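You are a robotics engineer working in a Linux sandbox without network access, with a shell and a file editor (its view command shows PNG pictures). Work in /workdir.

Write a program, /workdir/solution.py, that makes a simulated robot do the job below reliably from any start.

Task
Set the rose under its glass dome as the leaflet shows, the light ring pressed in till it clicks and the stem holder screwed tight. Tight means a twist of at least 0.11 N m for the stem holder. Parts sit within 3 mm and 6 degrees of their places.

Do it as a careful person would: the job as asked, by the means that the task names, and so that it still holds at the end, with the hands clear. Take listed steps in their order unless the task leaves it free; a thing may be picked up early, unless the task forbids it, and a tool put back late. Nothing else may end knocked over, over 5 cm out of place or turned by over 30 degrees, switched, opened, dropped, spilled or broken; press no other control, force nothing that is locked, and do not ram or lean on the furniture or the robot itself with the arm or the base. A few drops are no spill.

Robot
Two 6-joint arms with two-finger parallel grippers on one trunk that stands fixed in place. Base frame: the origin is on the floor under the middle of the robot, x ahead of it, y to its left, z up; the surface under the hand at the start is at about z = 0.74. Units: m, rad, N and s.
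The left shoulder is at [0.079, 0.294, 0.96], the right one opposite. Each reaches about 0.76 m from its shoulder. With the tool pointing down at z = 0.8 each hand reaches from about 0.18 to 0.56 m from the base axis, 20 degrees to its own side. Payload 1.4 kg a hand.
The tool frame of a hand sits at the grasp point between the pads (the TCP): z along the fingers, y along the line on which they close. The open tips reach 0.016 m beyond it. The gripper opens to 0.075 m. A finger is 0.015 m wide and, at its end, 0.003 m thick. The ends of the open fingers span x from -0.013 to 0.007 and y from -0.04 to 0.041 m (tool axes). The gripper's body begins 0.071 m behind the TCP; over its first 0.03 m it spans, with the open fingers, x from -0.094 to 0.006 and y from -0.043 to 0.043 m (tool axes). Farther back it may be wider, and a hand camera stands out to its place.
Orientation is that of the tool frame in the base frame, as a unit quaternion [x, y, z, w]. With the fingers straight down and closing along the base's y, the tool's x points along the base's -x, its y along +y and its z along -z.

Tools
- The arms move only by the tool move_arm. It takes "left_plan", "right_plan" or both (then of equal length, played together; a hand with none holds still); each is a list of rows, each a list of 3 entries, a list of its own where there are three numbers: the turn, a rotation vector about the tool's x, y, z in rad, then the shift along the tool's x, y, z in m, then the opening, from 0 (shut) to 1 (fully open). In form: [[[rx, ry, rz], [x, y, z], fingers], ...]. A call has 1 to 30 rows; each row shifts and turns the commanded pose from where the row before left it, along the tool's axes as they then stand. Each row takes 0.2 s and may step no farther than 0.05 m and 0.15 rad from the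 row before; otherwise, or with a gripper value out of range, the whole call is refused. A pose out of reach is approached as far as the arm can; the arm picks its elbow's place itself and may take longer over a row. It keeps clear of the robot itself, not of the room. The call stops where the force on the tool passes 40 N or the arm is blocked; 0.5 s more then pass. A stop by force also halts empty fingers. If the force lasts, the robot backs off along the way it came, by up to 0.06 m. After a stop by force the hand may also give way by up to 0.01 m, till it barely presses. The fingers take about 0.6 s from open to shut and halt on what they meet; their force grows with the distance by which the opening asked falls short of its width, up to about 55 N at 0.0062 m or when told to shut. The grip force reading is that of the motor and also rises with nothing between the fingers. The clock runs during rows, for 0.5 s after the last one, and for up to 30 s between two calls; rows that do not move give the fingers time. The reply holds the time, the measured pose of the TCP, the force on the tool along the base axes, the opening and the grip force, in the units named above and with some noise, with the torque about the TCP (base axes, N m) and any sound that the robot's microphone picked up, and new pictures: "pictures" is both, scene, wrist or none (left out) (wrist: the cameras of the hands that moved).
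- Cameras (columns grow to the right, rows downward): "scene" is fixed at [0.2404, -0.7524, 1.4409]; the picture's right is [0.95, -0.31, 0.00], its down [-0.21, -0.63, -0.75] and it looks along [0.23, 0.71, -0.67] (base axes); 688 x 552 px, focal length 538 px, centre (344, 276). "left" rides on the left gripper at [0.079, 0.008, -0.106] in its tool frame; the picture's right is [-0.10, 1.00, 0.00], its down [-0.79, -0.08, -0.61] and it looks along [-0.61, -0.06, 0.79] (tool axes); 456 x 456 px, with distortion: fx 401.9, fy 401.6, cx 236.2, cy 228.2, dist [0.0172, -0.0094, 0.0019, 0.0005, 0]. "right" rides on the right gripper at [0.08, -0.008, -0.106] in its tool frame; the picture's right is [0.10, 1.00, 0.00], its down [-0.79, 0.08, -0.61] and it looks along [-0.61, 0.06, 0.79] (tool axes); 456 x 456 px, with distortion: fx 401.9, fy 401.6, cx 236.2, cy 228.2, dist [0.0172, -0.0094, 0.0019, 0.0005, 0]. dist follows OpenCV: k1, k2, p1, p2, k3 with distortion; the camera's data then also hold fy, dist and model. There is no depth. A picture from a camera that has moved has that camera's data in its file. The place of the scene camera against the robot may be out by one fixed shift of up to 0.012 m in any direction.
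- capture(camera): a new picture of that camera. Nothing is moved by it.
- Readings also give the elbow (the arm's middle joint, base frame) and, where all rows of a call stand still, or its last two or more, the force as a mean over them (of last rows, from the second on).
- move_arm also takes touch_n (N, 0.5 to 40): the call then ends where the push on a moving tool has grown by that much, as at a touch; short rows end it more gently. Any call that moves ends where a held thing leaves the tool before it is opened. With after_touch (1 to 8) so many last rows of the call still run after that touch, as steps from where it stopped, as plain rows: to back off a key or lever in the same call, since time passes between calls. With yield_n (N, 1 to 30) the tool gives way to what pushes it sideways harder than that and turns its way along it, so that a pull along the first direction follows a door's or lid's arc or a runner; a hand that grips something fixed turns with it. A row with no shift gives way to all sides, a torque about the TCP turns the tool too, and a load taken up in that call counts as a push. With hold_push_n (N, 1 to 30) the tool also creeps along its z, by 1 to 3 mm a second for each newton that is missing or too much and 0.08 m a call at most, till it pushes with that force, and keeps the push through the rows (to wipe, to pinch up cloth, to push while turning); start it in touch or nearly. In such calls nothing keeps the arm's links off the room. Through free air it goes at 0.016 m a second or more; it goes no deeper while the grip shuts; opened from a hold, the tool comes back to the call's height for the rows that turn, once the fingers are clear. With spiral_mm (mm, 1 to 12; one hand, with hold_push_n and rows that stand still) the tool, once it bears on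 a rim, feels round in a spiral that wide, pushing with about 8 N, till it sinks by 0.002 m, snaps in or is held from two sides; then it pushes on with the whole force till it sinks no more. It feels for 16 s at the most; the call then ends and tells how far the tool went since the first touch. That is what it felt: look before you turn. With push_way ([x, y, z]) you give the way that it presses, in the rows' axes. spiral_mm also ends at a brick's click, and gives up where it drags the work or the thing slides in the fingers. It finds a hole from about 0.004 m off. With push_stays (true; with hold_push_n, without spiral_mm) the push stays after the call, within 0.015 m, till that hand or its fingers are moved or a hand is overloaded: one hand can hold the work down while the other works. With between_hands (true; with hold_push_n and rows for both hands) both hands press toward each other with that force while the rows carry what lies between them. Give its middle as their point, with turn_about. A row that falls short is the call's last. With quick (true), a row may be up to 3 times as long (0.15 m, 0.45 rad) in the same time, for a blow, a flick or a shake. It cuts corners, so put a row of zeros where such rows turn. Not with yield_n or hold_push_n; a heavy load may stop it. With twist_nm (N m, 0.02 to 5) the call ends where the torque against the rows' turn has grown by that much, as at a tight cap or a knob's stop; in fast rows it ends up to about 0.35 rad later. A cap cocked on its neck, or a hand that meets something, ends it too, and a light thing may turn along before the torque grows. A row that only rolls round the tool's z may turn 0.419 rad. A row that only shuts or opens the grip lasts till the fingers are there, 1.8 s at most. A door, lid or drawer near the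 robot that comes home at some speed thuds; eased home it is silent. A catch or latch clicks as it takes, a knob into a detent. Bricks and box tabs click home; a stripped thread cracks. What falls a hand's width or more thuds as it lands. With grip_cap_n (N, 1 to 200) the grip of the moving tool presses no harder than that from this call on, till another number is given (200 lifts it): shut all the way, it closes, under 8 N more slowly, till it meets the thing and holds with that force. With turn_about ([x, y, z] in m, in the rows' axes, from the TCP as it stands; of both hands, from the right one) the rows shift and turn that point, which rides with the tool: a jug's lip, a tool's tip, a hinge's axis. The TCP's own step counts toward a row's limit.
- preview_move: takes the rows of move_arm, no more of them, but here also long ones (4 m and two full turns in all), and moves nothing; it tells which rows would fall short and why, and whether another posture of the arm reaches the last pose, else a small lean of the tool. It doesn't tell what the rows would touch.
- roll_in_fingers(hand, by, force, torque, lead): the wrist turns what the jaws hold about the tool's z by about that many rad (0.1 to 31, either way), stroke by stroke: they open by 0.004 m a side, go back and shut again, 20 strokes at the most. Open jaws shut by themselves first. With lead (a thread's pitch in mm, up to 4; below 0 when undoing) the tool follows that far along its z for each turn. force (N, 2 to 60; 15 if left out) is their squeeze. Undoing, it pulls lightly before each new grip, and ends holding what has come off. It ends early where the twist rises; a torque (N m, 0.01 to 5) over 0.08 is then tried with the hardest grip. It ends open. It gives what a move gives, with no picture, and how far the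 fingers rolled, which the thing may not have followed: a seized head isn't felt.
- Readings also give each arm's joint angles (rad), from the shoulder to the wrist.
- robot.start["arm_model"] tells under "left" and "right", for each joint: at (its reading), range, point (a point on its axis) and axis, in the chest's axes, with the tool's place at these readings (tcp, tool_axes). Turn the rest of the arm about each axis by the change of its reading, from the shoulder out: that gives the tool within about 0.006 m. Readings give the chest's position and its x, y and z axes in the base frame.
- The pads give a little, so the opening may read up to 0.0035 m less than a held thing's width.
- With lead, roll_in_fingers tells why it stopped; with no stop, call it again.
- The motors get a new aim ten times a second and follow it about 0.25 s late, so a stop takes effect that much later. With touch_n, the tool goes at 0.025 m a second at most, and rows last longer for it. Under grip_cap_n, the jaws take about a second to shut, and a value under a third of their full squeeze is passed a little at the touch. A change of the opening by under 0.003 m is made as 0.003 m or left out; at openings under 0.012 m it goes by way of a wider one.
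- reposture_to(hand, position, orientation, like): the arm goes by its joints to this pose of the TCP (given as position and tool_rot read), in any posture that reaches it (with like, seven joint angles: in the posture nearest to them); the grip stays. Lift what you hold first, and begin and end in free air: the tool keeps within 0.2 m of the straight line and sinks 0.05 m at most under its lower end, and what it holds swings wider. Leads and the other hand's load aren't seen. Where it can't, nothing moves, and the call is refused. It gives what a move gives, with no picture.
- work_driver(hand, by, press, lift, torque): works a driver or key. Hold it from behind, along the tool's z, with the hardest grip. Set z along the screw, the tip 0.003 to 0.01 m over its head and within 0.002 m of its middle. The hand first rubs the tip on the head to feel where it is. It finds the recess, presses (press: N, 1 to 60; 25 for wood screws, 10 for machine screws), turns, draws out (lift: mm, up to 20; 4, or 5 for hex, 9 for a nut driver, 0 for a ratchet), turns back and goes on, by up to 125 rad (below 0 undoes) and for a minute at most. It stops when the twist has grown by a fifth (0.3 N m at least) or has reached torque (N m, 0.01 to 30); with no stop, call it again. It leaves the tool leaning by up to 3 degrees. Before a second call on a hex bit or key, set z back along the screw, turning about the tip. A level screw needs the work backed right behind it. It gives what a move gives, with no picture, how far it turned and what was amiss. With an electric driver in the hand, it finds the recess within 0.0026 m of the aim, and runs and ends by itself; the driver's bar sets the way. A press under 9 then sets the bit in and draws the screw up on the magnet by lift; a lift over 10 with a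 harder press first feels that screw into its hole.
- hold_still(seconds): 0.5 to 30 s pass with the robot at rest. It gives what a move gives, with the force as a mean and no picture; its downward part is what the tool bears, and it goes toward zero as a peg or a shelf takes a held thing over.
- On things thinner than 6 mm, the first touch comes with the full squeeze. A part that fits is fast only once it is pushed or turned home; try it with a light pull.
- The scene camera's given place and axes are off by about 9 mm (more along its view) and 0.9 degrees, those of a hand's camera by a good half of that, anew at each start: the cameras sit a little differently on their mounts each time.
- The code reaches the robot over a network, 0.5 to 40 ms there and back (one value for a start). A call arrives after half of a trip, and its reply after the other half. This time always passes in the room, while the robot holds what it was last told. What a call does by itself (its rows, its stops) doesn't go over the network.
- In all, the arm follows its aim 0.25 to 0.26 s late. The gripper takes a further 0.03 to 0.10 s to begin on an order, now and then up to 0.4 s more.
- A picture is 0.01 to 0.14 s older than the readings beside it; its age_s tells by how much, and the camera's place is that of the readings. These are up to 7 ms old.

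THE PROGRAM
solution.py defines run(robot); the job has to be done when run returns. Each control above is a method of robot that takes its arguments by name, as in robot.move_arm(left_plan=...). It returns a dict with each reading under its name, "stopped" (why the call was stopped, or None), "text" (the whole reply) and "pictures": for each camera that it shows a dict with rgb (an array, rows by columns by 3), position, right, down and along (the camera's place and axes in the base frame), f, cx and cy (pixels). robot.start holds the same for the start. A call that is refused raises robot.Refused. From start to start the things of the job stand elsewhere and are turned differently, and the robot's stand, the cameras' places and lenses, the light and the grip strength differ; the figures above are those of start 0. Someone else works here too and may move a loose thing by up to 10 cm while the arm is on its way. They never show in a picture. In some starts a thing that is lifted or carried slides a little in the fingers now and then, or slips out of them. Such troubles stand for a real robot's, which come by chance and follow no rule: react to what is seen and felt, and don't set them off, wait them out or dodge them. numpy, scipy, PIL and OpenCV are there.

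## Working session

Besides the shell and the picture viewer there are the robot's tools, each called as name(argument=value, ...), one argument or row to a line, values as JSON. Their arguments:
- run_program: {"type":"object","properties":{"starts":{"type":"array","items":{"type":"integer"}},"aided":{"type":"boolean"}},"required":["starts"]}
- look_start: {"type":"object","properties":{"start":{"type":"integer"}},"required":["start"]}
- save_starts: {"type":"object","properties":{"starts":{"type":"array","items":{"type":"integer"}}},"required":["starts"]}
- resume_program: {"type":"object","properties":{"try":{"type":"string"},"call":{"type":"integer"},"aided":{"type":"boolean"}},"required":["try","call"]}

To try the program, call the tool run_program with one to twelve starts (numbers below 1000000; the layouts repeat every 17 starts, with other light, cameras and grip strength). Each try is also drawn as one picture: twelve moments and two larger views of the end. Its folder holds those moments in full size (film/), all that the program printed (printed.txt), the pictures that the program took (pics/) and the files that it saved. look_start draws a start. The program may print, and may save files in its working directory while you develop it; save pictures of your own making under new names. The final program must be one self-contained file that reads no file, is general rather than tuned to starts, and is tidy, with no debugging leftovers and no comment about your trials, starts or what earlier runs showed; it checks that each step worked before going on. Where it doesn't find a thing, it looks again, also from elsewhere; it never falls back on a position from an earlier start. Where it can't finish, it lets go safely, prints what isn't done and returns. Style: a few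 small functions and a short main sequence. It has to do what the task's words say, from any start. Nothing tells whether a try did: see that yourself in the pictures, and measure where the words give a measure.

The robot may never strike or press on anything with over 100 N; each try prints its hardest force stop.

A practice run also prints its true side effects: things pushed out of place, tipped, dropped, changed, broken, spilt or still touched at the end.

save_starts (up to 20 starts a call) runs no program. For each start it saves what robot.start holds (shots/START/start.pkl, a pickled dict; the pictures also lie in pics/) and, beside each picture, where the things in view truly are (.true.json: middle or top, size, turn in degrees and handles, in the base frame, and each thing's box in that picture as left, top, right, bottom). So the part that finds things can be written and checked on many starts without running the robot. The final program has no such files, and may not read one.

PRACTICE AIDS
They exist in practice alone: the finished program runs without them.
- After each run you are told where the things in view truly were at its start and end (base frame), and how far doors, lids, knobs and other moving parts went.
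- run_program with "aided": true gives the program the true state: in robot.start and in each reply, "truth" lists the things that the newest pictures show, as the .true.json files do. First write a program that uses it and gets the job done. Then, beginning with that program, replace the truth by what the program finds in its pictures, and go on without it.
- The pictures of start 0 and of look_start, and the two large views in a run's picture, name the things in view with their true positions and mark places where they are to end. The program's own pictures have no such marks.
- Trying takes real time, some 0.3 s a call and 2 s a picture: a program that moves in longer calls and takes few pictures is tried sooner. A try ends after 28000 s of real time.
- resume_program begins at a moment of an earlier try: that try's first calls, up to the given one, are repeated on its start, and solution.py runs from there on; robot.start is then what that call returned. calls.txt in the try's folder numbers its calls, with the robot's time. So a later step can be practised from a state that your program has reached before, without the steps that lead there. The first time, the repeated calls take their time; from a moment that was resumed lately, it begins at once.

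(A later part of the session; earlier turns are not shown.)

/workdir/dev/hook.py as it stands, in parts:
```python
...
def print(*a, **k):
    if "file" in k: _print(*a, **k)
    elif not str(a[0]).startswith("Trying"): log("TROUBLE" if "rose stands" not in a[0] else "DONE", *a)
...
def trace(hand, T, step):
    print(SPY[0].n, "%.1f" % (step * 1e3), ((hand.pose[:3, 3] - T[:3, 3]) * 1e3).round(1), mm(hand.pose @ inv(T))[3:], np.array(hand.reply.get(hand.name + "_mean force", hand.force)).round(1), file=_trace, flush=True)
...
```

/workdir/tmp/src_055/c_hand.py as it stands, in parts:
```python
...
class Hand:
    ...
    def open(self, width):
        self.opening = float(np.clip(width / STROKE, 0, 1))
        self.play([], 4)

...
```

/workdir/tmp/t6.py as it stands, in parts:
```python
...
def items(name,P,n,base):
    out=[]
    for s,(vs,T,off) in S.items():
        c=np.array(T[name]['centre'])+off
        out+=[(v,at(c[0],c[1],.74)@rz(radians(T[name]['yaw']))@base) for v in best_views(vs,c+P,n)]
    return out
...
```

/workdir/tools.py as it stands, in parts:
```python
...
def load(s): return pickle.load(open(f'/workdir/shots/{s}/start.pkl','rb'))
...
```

run_program(
  starts=[92,93,94,97,101,87,96,98,95,88,90,85],
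  aided=true,
)

```text
start 92: the program ran to its end; ended at 1527 s after 1145 calls; force stops 0; side effects: none; picture: runs/055_start92/film.png
truly, at the start (base frame, m): marble plinth middle [0.573, -0.128, 0.767], turned 43.0 degrees; moss cushion middle [0.416, -0.051, 0.752], turned 149.0 degrees; leaf sprig middle [0.439, 0.132, 0.747], turned 131.0 degrees; rose head middle [0.318, -0.107, 0.761], turned 28.0 degrees; glass dome middle [0.58, -0.307, 0.822], turned -129.0 degrees; name plate middle [0.388, -0.363, 0.765], turned -123.0 degrees; light ring middle [0.531, 0.037, 0.746], turned 63.0 degrees; stem holder middle [0.404, -0.142, 0.751], turned 24.0 degrees; rose block middle [0.4, -0.245, 0.755], turned -90.0 degrees; plate block middle [0.388, -0.363, 0.75], turned -123.0 degrees
truly, at the end (base frame, m): marble plinth middle [0.377, 0.046, 0.767], turned 13.0 degrees; moss cushion middle [0.377, 0.046, 0.776], turned 152.0 degrees; leaf sprig middle [0.377, 0.047, 0.806], turned -166.0 degrees; rose head middle [0.374, 0.047, 0.844], turned 125.0 degrees; glass dome middle [0.377, 0.047, 0.843], turned -82.0 degrees; name plate middle [0.389, -0.009, 0.782], turned 13.0 degrees; light ring middle [0.377, 0.046, 0.771], turned 80.0 degrees; stem holder middle [0.377, 0.046, 0.805], turned 15.0 degrees; plate block middle [0.39, -0.363, 0.75], turned -123.0 degrees; rose block middle [0.4, -0.245, 0.755], turned -90.0 degrees; copper boiler middle [0.39, -0.595, 0.786], turned -90.0 degrees; onion head middle [0.505, -0.55, 0.77], turned -90.0 degrees

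start 93: the program ran to its end; ended at 1735 s after 1265 calls; force stops 0; side effects: none; picture: runs/055_start93/film.png
truly, at the start (base frame, m): marble plinth middle [0.52, 0.233, 0.767], turned 121.0 degrees; moss cushion middle [0.468, 0.358, 0.752], turned 93.0 degrees; leaf sprig middle [0.305, 0.234, 0.747], turned 69.0 degrees; rose head middle [0.328, 0.092, 0.761], turned 58.0 degrees; glass dome middle [0.673, 0.091, 0.822], turned -150.0 degrees; name plate middle [0.579, 0.009, 0.765], turned -48.0 degrees; light ring middle [0.378, 0.165, 0.746], turned -95.0 degrees; stem holder middle [0.404, 0.443, 0.751], turned -88.0 degrees; rose block middle [0.456, 0.039, 0.755], turned -45.0 degrees; plate block middle [0.579, 0.009, 0.75], turned -48.0 degrees
truly, at the end (base frame, m): marble plinth middle [0.496, 0.193, 0.767], turned -32.0 degrees; moss cushion middle [0.496, 0.193, 0.776], turned 122.0 degrees; leaf sprig middle [0.496, 0.193, 0.806], turned 149.0 degrees; rose head middle [0.494, 0.191, 0.844], turned 77.0 degrees; glass dome middle [0.497, 0.193, 0.843], turned -150.0 degrees; name plate middle [0.467, 0.145, 0.782], turned -32.0 degrees; light ring middle [0.496, 0.193, 0.771], turned -96.0 degrees; stem holder middle [0.496, 0.193, 0.805], turned 1.0 degrees

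start 94: the program ran to its end; ended at 1560 s after 1205 calls; force stops 0; side effects: none; picture: runs/055_start94/film.png
truly, at the start (base frame, m): marble plinth middle [0.481, 0.042, 0.767], turned 60.0 degrees; moss cushion middle [0.657, -0.014, 0.752], turned -132.0 degrees; leaf sprig middle [0.344, 0.189, 0.747], turned -49.0 degrees; rose head middle [0.522, -0.173, 0.761], turned 177.0 degrees; glass dome middle [0.535, -0.306, 0.822], turned -18.0 degrees; name plate middle [0.413, -0.3, 0.765], turned -108.0 degrees; light ring middle [0.606, -0.126, 0.746], turned 77.0 degrees; stem holder middle [0.339, -0.038, 0.751], turned -102.0 degrees; rose block middle [0.4, -0.195, 0.755], turned -90.0 degrees; plate block middle [0.413, -0.3, 0.75], turned -108.0 degrees; onion head middle [0.505, -0.5, 0.77], turned -90.0 degrees; copper boiler middle [0.39, -0.545, 0.786], turned -90.0 degrees
truly, at the end (base frame, m): marble plinth middle [0.438, 0.075, 0.767], turned -31.0 degrees; moss cushion middle [0.438, 0.076, 0.776], turned -124.0 degrees; leaf sprig middle [0.438, 0.075, 0.806], turned -31.0 degrees; rose head middle [0.439, 0.078, 0.844], turned 155.0 degrees; glass dome middle [0.438, 0.076, 0.843], turned 31.0 degrees; name plate middle [0.41, 0.027, 0.782], turned -31.0 degrees; light ring middle [0.438, 0.075, 0.771], turned 93.0 degrees; stem holder middle [0.438, 0.075, 0.805], turned -7.0 degrees; copper boiler middle [0.39, -0.545, 0.786], turned -90.0 degrees; plate block middle [0.415, -0.299, 0.75], turned -108.0 degrees; rose block middle [0.4, -0.195, 0.755], turned -90.0 degrees; stove sleeve middle [0.37, -0.665, 0.762], turned -90.0 degrees; onion head middle [0.505, -0.5, 0.77], turned -90.0 degrees

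start 97: the program ran to its end; ended at 1623 s after 1242 calls; force stops 0; side effects: none; picture: runs/055_start97/film.png
truly, at the start (base frame, m): marble plinth middle [0.535, -0.045, 0.767], turned -171.0 degrees; moss cushion middle [0.483, 0.209, 0.752], turned -161.0 degrees; leaf sprig middle [0.557, 0.113, 0.747], turned -1.0 degrees; rose head middle [0.384, -0.098, 0.761], turned 10.0 degrees; glass dome middle [0.572, -0.252, 0.822], turned -166.0 degrees; name plate middle [0.443, -0.333, 0.765], turned -94.0 degrees; light ring middle [0.407, 0.1, 0.746], turned -11.0 degrees; stem holder middle [0.553, 0.166, 0.751], turned -134.0 degrees; rose block middle [0.45, -0.195, 0.755], turned -90.0 degrees; plate block middle [0.443, -0.333, 0.75], turned -94.0 degrees
truly, at the end (base frame, m): marble plinth middle [0.47, -0.033, 0.767], turned -137.0 degrees; moss cushion middle [0.47, -0.034, 0.776], turned 172.0 degrees; leaf sprig middle [0.47, -0.033, 0.806], turned 40.0 degrees; rose head middle [0.469, -0.035, 0.844], turned 124.0 degrees; glass dome middle [0.471, -0.034, 0.843], turned -123.0 degrees; name plate middle [0.432, 0.008, 0.782], turned -137.0 degrees; light ring middle [0.47, -0.033, 0.771], turned -34.0 degrees; stem holder middle [0.47, -0.033, 0.805], turned -30.0 degrees; plate block middle [0.445, -0.333, 0.75], turned -94.0 degrees; copper boiler middle [0.44, -0.545, 0.786], turned -90.0 degrees; rose block middle [0.45, -0.195, 0.755], turned -90.0 degrees

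start 101: the program ran to its end; ended at 1623 s after 1242 calls; force stops 0; side effects: none; picture: runs/055_start101/film.png
truly, at the start (base frame, m): marble plinth middle [0.551, -0.142, 0.767], turned 143.0 degrees; moss cushion middle [0.329, -0.046, 0.752], turned 36.0 degrees; leaf sprig middle [0.398, 0.148, 0.747], turned -112.0 degrees; rose head middle [0.32, -0.145, 0.761], turned -80.0 degrees; glass dome middle [0.599, -0.363, 0.822], turned -175.0 degrees; name plate middle [0.482, -0.328, 0.765], turned -112.0 degrees; light ring middle [0.454, 0.039, 0.746], turned 107.0 degrees; stem holder middle [0.529, 0.099, 0.751], turned -102.0 degrees; rose block middle [0.4, -0.245, 0.755], turned -90.0 degrees; plate block middle [0.482, -0.328, 0.75], turned -112.0 degrees; copper boiler middle [0.39, -0.595, 0.786], turned -90.0 degrees
truly, at the end (base frame, m): marble plinth middle [0.454, -0.092, 0.767], turned -124.0 degrees; moss cushion middle [0.454, -0.092, 0.776], turned 21.0 degrees; leaf sprig middle [0.454, -0.091, 0.806], turned -124.0 degrees; rose head middle [0.451, -0.09, 0.844], turned -7.0 degrees; glass dome middle [0.454, -0.091, 0.843], turned -147.0 degrees; name plate middle [0.407, -0.06, 0.782], turned -124.0 degrees; light ring middle [0.454, -0.092, 0.771], turned 83.0 degrees; stem holder middle [0.454, -0.092, 0.805], turned -73.0 degrees; rose block middle [0.4, -0.245, 0.755], turned -90.0 degrees; copper boiler middle [0.39, -0.595, 0.786], turned -90.0 degrees; plate block middle [0.483, -0.327, 0.75], turned -112.0 degrees; onion head middle [0.505, -0.55, 0.77], turned -90.0 degrees

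start 87: the program ran to its end; ended at 1978 s after 1598 calls; force stops 0; side effects: none; picture: runs/055_start87/film.png
truly, at the start (base frame, m): marble plinth middle [0.475, -0.01, 0.767], turned -169.0 degrees; moss cushion middle [0.576, 0.12, 0.752], turned 46.0 degrees; leaf sprig middle [0.321, -0.043, 0.747], turned 179.0 degrees; rose head middle [0.257, -0.131, 0.761], turned -137.0 degrees; glass dome middle [0.493, -0.265, 0.822], turned -68.0 degrees; name plate middle [0.282, -0.292, 0.765], turned -80.0 degrees; light ring middle [0.348, 0.132, 0.746], turned 41.0 degrees; stem holder middle [0.588, 0.192, 0.751], turned -32.0 degrees; rose block middle [0.35, -0.195, 0.755], turned -90.0 degrees; plate block middle [0.282, -0.292, 0.75], turned -80.0 degrees; leaflet middle [0.678, -0.19, 0.873], turned -93.0 degrees; copper boiler middle [0.34, -0.545, 0.786], turned -90.0 degrees; onion head middle [0.455, -0.5, 0.77], turned -90.0 degrees
truly, at the end (base frame, m): marble plinth middle [0.451, 0.051, 0.767], turned -172.0 degrees; moss cushion middle [0.45, 0.05, 0.776], turned 17.0 degrees; leaf sprig middle [0.45, 0.051, 0.806], turned -172.0 degrees; rose head middle [0.448, 0.05, 0.844], turned -176.0 degrees; glass dome middle [0.451, 0.051, 0.843], turned -31.0 degrees; name plate middle [0.443, 0.107, 0.782], turned -172.0 degrees; light ring middle [0.451, 0.051, 0.771], turned 32.0 degrees; stem holder middle [0.451, 0.051, 0.805], turned -148.0 degrees; plate block middle [0.284, -0.291, 0.75], turned -80.0 degrees; copper boiler middle [0.34, -0.545, 0.786], turned -90.0 degrees; rose block middle [0.35, -0.195, 0.755], turned -90.0 degrees; onion head middle [0.455, -0.5, 0.77], turned -90.0 degrees;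 stove sleeve middle [0.32, -0.665, 0.762], turned -90.0 degrees; petal column middle [0.45, -0.6, 0.768], turned -90.0 degrees

start 96: the program ran to its end; ended at 1860 s after 1435 calls; force stops 0; side effects: none; picture: runs/055_start96/film.png
truly, at the start (base frame, m): marble plinth middle [0.518, 0.183, 0.767], turned 69.0 degrees; moss cushion middle [0.315, 0.273, 0.752], turned 23.0 degrees; leaf sprig middle [0.666, 0.275, 0.747], turned -157.0 degrees; rose head middle [0.259, 0.194, 0.761], turned -110.0 degrees; glass dome middle [0.481, -0.126, 0.822], turned -133.0 degrees; name plate middle [0.296, -0.086, 0.765], turned -67.0 degrees; light ring middle [0.382, 0.134, 0.746], turned -86.0 degrees; stem holder middle [0.393, 0.32, 0.751], turned 104.0 degrees; rose block middle [0.35, 0.005, 0.755], turned -90.0 degrees; plate block middle [0.296, -0.086, 0.75], turned -67.0 degrees; copper boiler middle [0.34, -0.345, 0.786], turned -90.0 degrees; onion head middle [0.455, -0.3, 0.77], turned -90.0 degrees
truly, at the end (base frame, m): marble plinth middle [0.497, 0.196, 0.767], turned -7.0 degrees; moss cushion middle [0.496, 0.196, 0.776], turned 22.0 degrees; leaf sprig middle [0.497, 0.196, 0.806], turned 172.0 degrees; rose head middle [0.496, 0.199, 0.844], turned 13.0 degrees; glass dome middle [0.496, 0.196, 0.843], turned -106.0 degrees; name plate middle [0.49, 0.141, 0.782], turned -7.0 degrees; light ring middle [0.497, 0.196, 0.771], turned -75.0 degrees; stem holder middle [0.497, 0.196, 0.805], turned -107.0 degrees; copper boiler middle [0.34, -0.345, 0.786], turned -90.0 degrees; stove sleeve middle [0.32, -0.465, 0.762], turned -90.0 degrees; petal column middle [0.45, -0.4, 0.768], turned -90.0 degrees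; onion head middle [0.455, -0.3, 0.77], turned -90.0 degrees; rose water bottle middle [0.315, -0.665, 0.782], turned -90.0 degrees; plate block middle [0.297, -0.085, 0.75], turned -67.0 degrees; slate base middle [0.445, -0.595, 0.754], turned -90.0 degrees

start 98: the program ran to its end; ended at 1691 s after 1296 calls; force stops 0; side effects: dome rose broken; picture: runs/055_start98/film.png
truly, at the start (base frame, m): marble plinth middle [0.448, -0.035, 0.767], turned 101.0 degrees; moss cushion middle [0.499, 0.115, 0.752], turned -108.0 degrees; leaf sprig middle [0.423, 0.153, 0.747], turned -68.0 degrees; rose head middle [0.301, -0.143, 0.761], turned -179.0 degrees; glass dome middle [0.469, -0.286, 0.822], turned -156.0 degrees; name plate middle [0.297, -0.285, 0.765], turned -101.0 degrees; light ring middle [0.327, 0.194, 0.746], turned -44.0 degrees; stem holder middle [0.311, 0.014, 0.751], turned 54.0 degrees; rose block middle [0.35, -0.195, 0.755], turned -90.0 degrees; plate block middle [0.297, -0.285, 0.75], turned -101.0 degrees
truly, at the end (base frame, m): marble plinth middle [0.405, -0.043, 0.767], turned 171.0 degrees; moss cushion middle [0.405, -0.043, 0.776], turned -151.0 degrees; leaf sprig middle [0.405, -0.043, 0.806], turned -10.0 degrees; rose head middle [0.404, -0.042, 0.844], turned 118.0 degrees; glass dome middle [0.404, -0.044, 0.843], turned -121.0 degrees; name plate middle [0.413, 0.012, 0.782], turned 171.0 degrees; light ring middle [0.405, -0.043, 0.771], turned -88.0 degrees; stem holder middle [0.405, -0.043, 0.805], turned -89.0 degrees; plate block middle [0.298, -0.285, 0.75], turned -100.0 degrees; copper boiler middle [0.34, -0.545, 0.786], turned -90.0 degrees; rose block middle [0.35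, -0.195, 0.755], turned -90.0 degrees; onion head middle [0.455, -0.5, 0.77], turned -90.0 degrees; stove sleeve middle [0.32, -0.665, 0.762], turned -90.0 degrees; petal column middle [0.45, -0.6, 0.768], turned -90.0 degrees

start 95: the program ran to its end; ended at 1713 s after 1344 calls; force stops 0; side effects: none; picture: runs/055_start95/film.png
truly, at the start (base frame, m): marble plinth middle [0.68, 0.09, 0.767], turned 91.0 degrees; moss cushion middle [0.56, 0.171, 0.752], turned 116.0 degrees; leaf sprig middle [0.455, 0.224, 0.747], turned 136.0 degrees; rose head middle [0.458, -0.023, 0.761], turned -17.0 degrees; glass dome middle [0.402, 0.112, 0.822], turned -43.0 degrees; name plate middle [0.582, -0.04, 0.765], turned -62.0 degrees; light ring middle [0.353, 0.208, 0.746], turned 153.0 degrees; stem holder middle [0.39, 0.424, 0.751], turned -72.0 degrees; rose block middle [0.527, 0.039, 0.755], turned -45.0 degrees
truly, at the end (base frame, m): marble plinth middle [0.54, 0.284, 0.767], turned -166.0 degrees; moss cushion middle [0.541, 0.284, 0.776], turned 126.0 degrees; leaf sprig middle [0.54, 0.284, 0.806], turned -163.0 degrees; rose head middle [0.543, 0.283, 0.844], turned 67.0 degrees; glass dome middle [0.541, 0.285, 0.843], turned -12.0 degrees; name plate middle [0.527, 0.339, 0.782], turned 14.0 degrees; light ring middle [0.54, 0.284, 0.771], turned -151.0 degrees; stem holder middle [0.54, 0.284, 0.805], turned -72.0 degrees

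start 88: the program ran to its end; ended at 1545 s after 1199 calls; force stops 0; side effects: none; picture: runs/055_start88/film.png
truly, at the start (base frame, m): marble plinth middle [0.495, 0.104, 0.767], turned 143.0 degrees; moss cushion middle [0.638, 0.248, 0.752], turned -58.0 degrees; leaf sprig middle [0.503, 0.287, 0.747], turned -142.0 degrees; rose head middle [0.304, -0.126, 0.761], turned 91.0 degrees; glass dome middle [0.52, -0.247, 0.822], turned 80.0 degrees; name plate middle [0.524, -0.123, 0.765], turned -67.0 degrees; light ring middle [0.387, 0.262, 0.746], turned 91.0 degrees; stem holder middle [0.713, 0.231, 0.751], turned -67.0 degrees; copper boiler middle [0.39, -0.395, 0.786], turned -90.0 degrees; stove sleeve middle [0.37, -0.515, 0.762], turned -90.0 degrees; petal column middle [0.5, -0.45, 0.768], turned -90.0 degrees; onion head middle [0.505, -0.35, 0.77], turned -90.0 degrees; slate base middle [0.495, -0.645, 0.754], turned -90.0 degrees; rose block middle [0.4, -0.045, 0.755], turned -90.0 degrees; plate block middle [0.524, -0.123, 0.75], turned -67.0 degrees
truly, at the end (base frame, m): marble plinth middle [0.44, 0.092, 0.767], turned -114.0 degrees; moss cushion middle [0.441, 0.092, 0.776], turned -81.0 degrees; leaf sprig middle [0.441, 0.092, 0.806], turned -114.0 degrees; rose head middle [0.438, 0.093, 0.844], turned 131.0 degrees; glass dome middle [0.44, 0.093, 0.843], turned 130.0 degrees; name plate middle [0.389, 0.114, 0.782], turned -114.0 degrees; light ring middle [0.44, 0.092, 0.771], turned 63.0 degrees; stem holder middle [0.44, 0.092, 0.805], turned -149.0 degrees; copper boiler middle [0.39, -0.395, 0.786], turned -90.0 degrees; stove sleeve middle [0.37, -0.515, 0.762], turned -90.0 degrees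; petal column middle [0.5, -0.45, 0.768], turned -90.0 degrees; onion head middle [0.505, -0.35, 0.77], turned -90.0 degrees

start 90: the program ran to its end; ended at 1498 s after 1117 calls; force stops 0; side effects: none; picture: runs/055_start90/film.png
truly, at the start (base frame, m): marble plinth middle [0.471, -0.032, 0.767], turned -175.0 degrees; moss cushion middle [0.499, 0.167, 0.752], turned 12.0 degrees; leaf sprig middle [0.362, 0.098, 0.747], turned -111.0 degrees; rose head middle [0.258, -0.305, 0.761], turned 22.0 degrees; glass dome middle [0.475, -0.189, 0.822], turned -128.0 degrees; name plate middle [0.407, -0.352, 0.765], turned -79.0 degrees; light ring middle [0.607, 0.144, 0.746], turned -107.0 degrees; stem holder middle [0.356, -0.067, 0.751], turned 20.0 degrees; rose block middle [0.3, -0.195, 0.755], turned -90.0 degrees; plate block middle [0.407, -0.352, 0.75], turned -79.0 degrees; leaflet middle [0.692, -0.135, 0.873], turned -94.0 degrees
truly, at the end (base frame, m): marble plinth middle [0.276, 0.001, 0.767], turned -20.0 degrees; moss cushion middle [0.277, 0.001, 0.776], turned -39.0 degrees; leaf sprig middle [0.277, 0.001, 0.806], turned 159.0 degrees; rose head middle [0.278, -0.002, 0.844], turned 154.0 degrees; glass dome middle [0.276, 0.001, 0.843], turned -87.0 degrees; name plate middle [0.257, -0.052, 0.782], turned -20.0 degrees; light ring middle [0.276, 0.001, 0.771], turned -134.0 degrees; stem holder middle [0.276, 0.001, 0.805], turned -121.0 degrees; copper boiler middle [0.29, -0.545, 0.786], turned -90.0 degrees; rose block middle [0.3, -0.195, 0.755], turned -90.0 degrees; plate block middle [0.409, -0.351, 0.75], turned -79.0 degrees; onion head middle [0.405, -0.5, 0.77], turned -90.0 degrees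; stove sleeve middle [0.27, -0.665, 0.762], turned -90.0 degrees; petal column middle [0.4, -0.6, 0.768], turned -90.0 degrees

start 85: the program ran to its end; ended at 1538 s after 1203 calls; force stops 0; side effects: none; picture: runs/055_start85/film.png
truly, at the start (base frame, m): marble plinth middle [0.549, 0.172, 0.767], turned -1.0 degrees; moss cushion middle [0.33, 0.075, 0.752], turned -122.0 degrees; leaf sprig middle [0.703, 0.024, 0.747], turned 29.0 degrees; rose head middle [0.373, -0.41, 0.761], turned 39.0 degrees; glass dome middle [0.55, -0.227, 0.822], turned -82.0 degrees; name plate middle [0.489, -0.361, 0.765], turned -55.0 degrees; light ring middle [0.354, -0.076, 0.746], turned 141.0 degrees; stem holder middle [0.429, 0.016, 0.751], turned 149.0 degrees; rose block middle [0.4, -0.195, 0.755], turned -90.0 degrees; plate block middle [0.489, -0.361, 0.75], turned -55.0 degrees
truly, at the end (base frame, m): marble plinth middle [0.469, 0.127, 0.767], turned -61.0 degrees; moss cushion middle [0.47, 0.126, 0.776], turned -107.0 degrees; leaf sprig middle [0.469, 0.126, 0.806], turned -60.0 degrees; rose head middle [0.47, 0.126, 0.844], turned 106.0 degrees; glass dome middle [0.47, 0.128, 0.843], turned -55.0 degrees; name plate middle [0.42, 0.1, 0.782], turned -61.0 degrees; light ring middle [0.469, 0.127, 0.771], turned 171.0 degrees; stem holder middle [0.469, 0.127, 0.805], turned -55.0 degrees; copper boiler middle [0.39, -0.545, 0.786], turned -90.0 degrees; rose block middle [0.4, -0.195, 0.755], turned -90.0 degrees; plate block middle [0.489, -0.361, 0.75], turned -55.0 degrees; stove sleeve middle [0.37, -0.665, 0.762], turned -90.0 degrees; onion head middle [0.505, -0.5, 0.77], turned -90.0 degrees
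```

```bash
cd /workdir; ./s 055 200 | sed 's/END ring.*sprig=/END sprig=/'; for d in runs/055_start*; do echo "$(basename $d) rose: $(grep -a 'grip rose' $d/log.txt | awk '{printf "%s/%s ", $6, $8}') moss: $(grep -a 'grip moss' $d/log.txt | awk '{printf "%s/%s ", $6, $8}')"; done;  awk '/plan rose/{f=1} /frozen rose/{f=0} f' runs/055_start98/log.txt | grep -av " v[0-9]* " | sed 's/array//g; s/np.float64//g; s/[][(),'"'"']//g; s/\. / /g' | tr -s ' ' | cut -d' ' -f1,3- | cut -c1-120
```

```text
== 055_start101
90 208s AGAIN the plinth is not where it was seen
808 1099s AGAIN the sprig does not sit right
1242 1623s END sprig=-1-1 y0 t0 z59-74 rose=0-4 y117 t5 z60-149 dome=-1-1 y337 t0 z21-186 plate=-0-57 y0 t0 z29-56
== 055_start85
1203 1538s END sprig=1-0 y1 t0 z59-74 rose=10 y167 t0 z62-147 dome=-01 y6 t0 z21-186 plate=-0-56 y0 t0 z29-56
== 055_start87
298 429s AGAIN the ring did not click
875 1139s !! move_arm None {} "left hand out of reach approached as far as the arm can: row 1 row 1: the arm cant take that pose from this posture; short by 0.0 m and 0.052 rad"
875 1139s AGAIN the left arm fell short
959 1246s AGAIN left hand: the held thing left the tool
1048 1346s !! move_arm None {} "right hand out of reach approached as far as the arm can: row 1 row 1: the arm would meet the robots body; short by 0.003 m and 0.017 rad"
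1048 1346s AGAIN the right arm fell short
1598 1978s END sprig=1-0 y0 t0 z59-74 rose=31 y356 t4 z60-149 dome=-00 y141 t0 z21-186 plate=0-57 y0 t0 z29-56
== 055_start88
750 1023s AGAIN left hand: the held thing left the tool
1199 1545s END sprig=-01 y0 t0 z59-74 rose=-0-2 y245 t4 z60-149 dome=-1-0 y244 t0 z21-186 plate=1-56 y0 t0 z29-56
== 055_start90
955 1305s !! move_arm None {} "left hand out of reach approached as far as the arm can: row 3 row 3: the arm would meet the robots body; short by 0.005 m and 0.087 rad"
1117 1498s END sprig=10 y179 t0 z59-74 rose=3-2 y174 t5 z60-149 dome=00 y293 t0 z21-186 plate=0-56 y0 t0 z29-56
== 055_start92
152 289s AGAIN the ring is not where it was seen
1145 1527s END sprig=01 y181 t0 z59-74 rose=-32 y112 t5 z60-149 dome=01 y265 t0 z21-186 plate=-1-56 y0 t0 z29-56
== 055_start93
444 684s AGAIN left hand: the held thing left the tool
1265 1735s END sprig=0-0 y181 t0 z59-74 rose=-1-3 y109 t4 z60-149 dome=11 y242 t0 z21-186 plate=1-56 y0 t0 z29-56
== 055_start94
349 498s AGAIN right hand: the held thing left the tool
395 568s AGAIN left hand: the held thing left the tool
1205 1560s END sprig=00 y0 t0 z59-74 rose=-13 y186 t5 z60-149 dome=-11 y62 t0 z21-186 plate=1-56 y0 t0 z29-56
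== 055_start95
109 218s AGAIN the left arm fell short
1223 1552s AGAIN left hand: the held thing left the tool
1344 1713s END sprig=00 y3 t0 z59-74 rose=-32 y233 t5 z60-149 dome=-1-1 y154 t0 z21-186 plate=-1-57 y180 t0 z29-56
== 055_start96
164 297s AGAIN left hand: the held thing left the tool
725 1032s AGAIN the sprig is not where it was seen
762 1088s AGAIN left hand: the held thing left the tool
1264 1670s AGAIN the plate is not in the fingers
1435 1860s END sprig=00 y179 t0 z59-74 rose=-13 y20 t4 z60-149 dome=-1-0 y261 t0 z21-186 plate=-0-55 y0 t0 z29-56
== 055_start97
1242 1623s END sprig=0-0 y177 t0 z59-74 rose=21 y261 t4 z61-148 dome=-01 y14 t0 z21-186 plate=-0-56 y0 t0 z29-56
== 055_start98
110 220s AGAIN right hand: the held thing left the tool
705 963s AGAIN the sprig is not where it was seen
779 1056s AGAIN left hand: the held thing left the tool
1296 1691s END sprig=00 y179 t0 z59-74 rose=1-1 y307 t0 z62-147 dome=11 y68 t0 z21-186 plate=1-56 y0 t0 z29-56
055_start101 rose: 34.5/6.4  moss: 36.3/6.5 
055_start85 rose: 34.3/4.6  moss: 35.9/5.5 
055_start87 rose: 36.6/3.1 35.2/4.4  moss: 36.3/6.7 
055_start88 rose: 34.5/5.2  moss: 36.8/7.3 
055_start90 rose: 36.9/4.3  moss: 36.9/6.8 
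055_start92 rose: 34.7/5.1  moss: 36.0/5.9 
055_start93 rose: 35.4/6.1  moss: 35.9/7.2 
055_start94 rose: 34.2/4.9  moss: 36.9/6.3 
055_start95 rose: 37.2/3.0  moss: 36.5/6.9 
055_start96 rose: 34.7/6.9 35.0/4.5  moss: 36.7/6.0 
055_start97 rose: 35.3/5.6  moss: 36.9/7.0 
055_start98 rose: 37.8/3.1  moss: 36.9/6.4 
912 plan rose right 11 74.0 0.41 -0.04 True
934 grip rose w 37.8 F 3.1 off -0.5 0 -1.2 -0.1 0.2 -0.3
937 plan rose right 11 74.0 0.41 -0.04 True
953 miss -0.2 1.7 40.6 0.5 -0.2 1.5 T:1-1 y306 t1 z102-188
988 started -0.7 0.7 12.6 -0.2 0.8 -2.5 T:1-1 y305 t1 z74-160
1003 down 1.5 -0.6 1.7 -0.3 -0.4 -0.5 -0.9 -0.6 2.8 T:00 y307 t2 z61-148
1014 sprig again -0.6 -0.2 58.4 -0 -0 -0.6 True T:00 y179 t0 z59-74
1014 SAT rose 0.4 -0.9 -1 -0.9 -0.4 -140.6 True T:1-1 y307 t0 z62-147
```

```bash
cd /workdir && ./r 055_start98 690 912 135 | grep -av " line " | cut -c1-135 | head -50; grep -a "!!" runs/055_start98/log.txt | cut -c1-110; ls runs/055_start98 | grep -v "^[vf][0-9]"
```

```text
693  v693 r plinth: 0.3 0.1 1.1 1.1 -0.4 -0.2 n=462 s=0.71 w=0.88
693  v693 r holder part: -0.1 -0.3 -0.5 0 -0 -0 n=77 s=0.85 w=0.99
693  SAT holder -0.4 -0.9 -0.4 0.1 -0 -0 True T:00 y100 t0 z48-82
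693  frozen holder
696  plan sprig left 2 15.0 0.41 -0.04 True
705  v705 l sprig: 0 0 0 0 0 -0 n=0 s=0.00 w=1.00
705  AGAIN the sprig is not where it was seen
718  plan sprig left 10 15.0 0.41 -0.04 True
724  v724 l sprig: -1.4 -2.2 -1.2 -0.1 0.1 0.4 n=200 s=0.97 w=1.00
739  grip sprig w 19.8 F 1.7 off -0.2 0 -0.4 0.1 0.3 0.1
741  v741 l sprig in hand: 1.4 -1.5 0.5 -1.6 1.3 1.1 n=129 s=0.91 w=0.67
741  plan sprig left 10 15.0 0.41 -0.04 True
744  v744 l sprig in hand: 0.3 0.1 -0.3 -0 -0.3 -0 n=128 s=0.91 w=0.67
749  v749 l plinth: 1.6 -2.6 0.1 0.4 0 0.3 n=381 s=0.80 w=0.65
752  v752 r plinth: -0.3 1.9 -2.2 0.1 -0.1 -0.1 n=224 s=0.55 w=1.00
752  v749 l sprig part: -3.7 -1 3.4 -0.7 1.6 -0.1 n=171 s=0.81 w=0.71
752  v752 r sprig part: -3.7 -1 3.4 -0.7 1.6 -0.1 n=171 s=0.81 w=0.71
752  miss -8.4 3.7 36.6 -1.3 1.9 -0.3 T:8-3 y180 t3 z94-112
763  v763 l plinth: -0.9 -1 -0.5 0.2 -0 0.2 n=349 s=0.73 w=0.62
765  v765 l plinth: -1.9 -0.4 -0.6 0.3 0 -0.1 n=342 s=0.72 w=0.62
767  v767 l plinth: -2.6 -0.3 -0.5 0.3 0 -0 n=345 s=0.72 w=0.62
779  AGAIN stopped in row 1 left hand: the held thing left the tool
788  v788 l sprig in hand: 1.6 0.2 -1.2 3.8 13.2 5 n=103 s=0.91 w=0.67
810  plan sprig left 66 15.0 0.41 -0.04 True
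817  v817 l sprig: 1.2 1.3 -0.6 0 -0 0 n=200 s=0.98 w=1.00
836  grip sprig w 20.1 F 0.5 off 0.6 0 1.1 0.3 -0.3 0.2
839  v839 l sprig in hand: -0.3 0.5 1.1 -0.5 1.7 -0.4 n=145 s=0.88 w=0.78
839  plan sprig left 66 15.0 0.41 -0.04 True
842  v842 l sprig in hand: -0.4 0.3 0.4 0 0.4 -0 n=137 s=0.84 w=0.78
851  v851 l plinth: -2.6 1.1 0.7 0.4 -0.1 0 n=306 s=0.72 w=0.55
853  v853 r plinth: -0.5 1.9 -4.2 -0.3 0.3 -0.9 n=214 s=0.54 w=1.00
853  v851 l sprig part: -0.5 0.3 0.7 0.1 0 0 n=191 s=0.81 w=0.80
853  v853 r sprig part: -0.5 0.3 0.7 0.1 0 0 n=191 s=0.81 w=0.80
853  miss -2.3 -0.1 36.5 0.3 0.1 -0.1 T:-22 y180 t3 z95-113
864  v864 l plinth: -0.2 -0.3 -1.1 0.1 0.2 0.2 n=324 s=0.70 w=0.59
881  v881 l sprig in hand: 0.2 0.2 -0.1 2.7 2 -3.8 n=112 s=0.70 w=0.76
882  v882 l plinth: 0.9 1.6 -1.3 -0.3 0.4 0 n=314 s=0.67 w=0.58
883  v883 r plinth: -1 0.2 -2.4 -0.1 0 -1 n=201 s=0.53 w=0.94
883  v882 l sprig part: -0.6 0.4 0.7 0.3 0 0.2 n=167 s=0.73 w=0.78
883  v883 r sprig part: -0.6 0.4 0.7 0.3 0 0.2 n=167 s=0.73 w=0.78
883  started 0.4 -0.1 17.3 -2.9 -1.7 -3.2 T:-01 y176 t5 z75-94
900  down 0.6 -0.5 0.2 -0.4 -0 -0.3 -0.3 0.7 1.2 T:00 y179 t2 z59-77
904  v904 l plinth: -0.2 -0.1 1.2 -0.4 0.2 -0.2 n=260 s=0.65 w=0.55
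905  v905 r plinth: -0.9 -1 -3 -0 0 -1 n=158 s=0.58 w=0.69
905  v904 l sprig part: 0.5 0.1 -0.9 -0 0 -0.8 n=195 s=0.67 w=0.99
905  v905 r sprig part: 0.5 0.1 -0.9 -0 0 -0.8 n=195 s=0.67 w=0.99
905  SAT sprig -0.5 -0.2 -0.9 -0 -0 -0.8 True T:00 y179 t0 z59-74
905  frozen sprig
912  plan rose right 11 74.0 0.41 -0.04 True
[110 220s] !! move_arm stopped in row 4 (right hand): the held thing left the tool; the commanded pose is now 
[267 388s] !! move_arm None {'heard': 'snap'} []
[738 1014s] !! move_arm stopped in row 2 (left hand): the held thing left the tool; the commanded pose is now 
[779 1056s] !! move_arm stopped in row 1 (left hand): the held thing left the tool; the commanded pose is now 
[835 1136s] !! move_arm stopped in row 4 (left hand): the held thing left the tool; the commanded pose is now 
calls.txt
dome.bench
film
film.png
holder.bench
log.txt
moss.bench
pics
plate.bench
plinth.bench
printed.txt
ring.bench
rose.bench
solution.py
sprig.bench
survey.bench
trace.txt
```

```bash
cd /workdir && python - <<'E'
import re,pickle,glob
import numpy as np
d='/workdir/runs/055_start98'
rows=[]
for l in open(d+'/trace.txt'):
    v=[float(x) for x in re.findall(r'-?\d+\.?\d*',l)]
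    if len(v)==11: rows.append(v)
R=np.array(rows)
print([(int(r[0]),r[10]) for r in R if np.linalg.norm(r[8:])>5.5])
for f in sorted(glob.glob(d+'/v*.pkl')):
    n=int(f[-8:-4])
    if 735<n<910:
        o=pickle.load(open(f,'rb')); t=o['truth'].get('leaf sprig',{}); print(n,o['name'][0],'%.1f'%(o['width']*1e3),t.get('tilt'),t.get('size'),end=' | ')
o=pickle.load(open(sorted(glob.glob(d+'/v*.pkl'))[-1],'rb'))
print(); [print(k,v) for k,v in o['truth'].items() if k in('leaf sprig','moss cushion','rose head','glass dome')]
E
./t 055_start98 768 806 | cut -c1-90
```

```text
[(147, np.float64(-10.3)), (148, np.float64(-9.8)), (149, np.float64(-9.8)), (150, np.float64(-8.8)), (151, np.float64(-9.2)), (152, np.float64(-10.0)), (156, np.float64(1.8)), (157, np.float64(2.7)), (234, np.float64(3.5)), (236, np.float64(8.7)), (258, np.float64(8.7)), (259, np.float64(8.4)), (260, np.float64(9.8)), (261, np.float64(8.9)), (262, np.float64(11.5)), (263, np.float64(11.9)), (264, np.float64(12.2)), (265, np.float64(13.0)), (266, np.float64(14.0)), (267, np.float64(15.3)), (361, np.float64(9.5)), (396, np.float64(4.7)), (398, np.float64(6.0)), (399, np.float64(6.3)), (498, np.float64(7.6)), (499, np.float64(8.4)), (532, np.float64(8.7))]
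741 l 19.8 0 [0.07, 0.038, 0.015] | 744 l 19.8 1 [0.07, 0.038, 0.015] | 749 l 19.8 3 [0.07, 0.038, 0.015] | 752 r 74.7 3 [0.07, 0.038, 0.015] | 763 l 19.8 4 [0.07, 0.038, 0.015] | 765 l 19.8 4 [0.07, 0.038, 0.015] | 767 l 19.8 3 [0.07, 0.038, 0.015] | 788 l 19.5 14 [0.07, 0.038, 0.015] | 804 l 41.7 0 [0.07, 0.038, 0.015] | 810 r 74.7 0 [0.07, 0.038, 0.015] | 817 l 41.7 0 [0.07, 0.038, 0.015] | 839 l 20.1 0 [0.07, 0.038, 0.015] | 842 l 20.1 2 [0.07, 0.038, 0.015] | 851 l 20.1 3 [0.07, 0.038, 0.015] | 853 r 74.7 3 [0.07, 0.038, 0.015] | 864 l 20.1 3 [0.07, 0.038, 0.015] | 881 l 19.8 5 [0.07, 0.038, 0.015] | 882 l 19.8 5 [0.07, 0.038, 0.015] | 883 r 74.7 5 [0.07, 0.038, 0.015] | 904 l 41.7 0 [0.07, 0.038, 0.015] | 905 r 74.7 0 [0.07, 0.038, 0.015] | 
moss cushion {'name': 'moss cushion', 'centre': [0.405, -0.043, 0.776], 'size': [0.037, 0.037, 0.024], 'yaw': -151.0, 'tilt': 0, 'foot_top_z': [0.764, 0.788]}
leaf sprig {'name': 'leaf sprig', 'centre': [0.405, -0.043, 0.806], 'size': [0.07, 0.038, 0.015], 'yaw': -10.0, 'tilt': 0, 'foot_top_z': [0.799, 0.814]}
rose head {'name': 'rose head', 'centre': [0.404, -0.042, 0.844], 'size': [0.043, 0.043, 0.085], 'yaw': 118.0, 'tilt': 0, 'foot_top_z': [0.802, 0.887]}
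glass dome {'name': 'glass dome', 'centre': [0.404, -0.044, 0.843], 'size': [0.096, 0.096, 0.165], 'yaw': -121.0, 'tilt': 0, 'foot_top_z': [0.761, 0.926]}
768 1.0 0.1 0.7 5.1 0.3 0.2 -0.2 0.1 -0.6 0.1
769 1.0 0.2 0.1 4.7 0.3 0.2 -0.2 -1.9 3.1 0.3
770 1.0 0.2 -0.1 4.3 0.3 0.2 -0.2 0. -0.4 0.9
771 1.0 -0.1 0. 3.7 0.4 0.4 -0.2 -2.3 0.8 0.6
772 1.0 -0.5 -0.7 2.8 0.3 0.4 -0.2 0. 0.5 0.4
773 1.0 -0.1 -0.2 1.6 0.3 0.4 -0.2 -0.1 0.6 0.6
774 1.0 0.5 -0.1 0.7 0.4 0.3 -0.1 0.5 0.8 1.4
775 1.0 -0. -0.2 -0.7 0.5 0.2 -0.2 -1.6 1.7 1.3
792 3.0 0.7 -0.4 12.4 0.1 -0.4 -0.1 -1.9 -0.1 0.3
793 3.0 1. -0.8 11.6 -0. -0.5 -0.1 1.2 -1.5 0.2
794 2.9 0.8 -0.7 9.5 -0. -0.6 -0.1 -0.5 0.1 1.1
795 2.4 0.1 0.5 7.1 -0. -0.6 -0.1 0.3 0.1 2.4
796 1.8 0.5 -0.1 5.7 -0.1 -0.7 -0.2 0.9 -0.8 0.4
797 1.4 0.4 0.3 3.6 -0.3 -0.7 -0.1 0.5 -0.4 0.5
798 1.0 0.2 -0.4 2.8 -0.3 -0.7 -0.2 0.2 -0.5 0.9
799 1.0 -1. 0.5 1.5 -0.1 -0.6 -0.2 -0.7 0.1 0.5
800 1.0 -0.3 0.7 0. -0.1 -0.7 -0.2 -2.3 0.9 1.5
```

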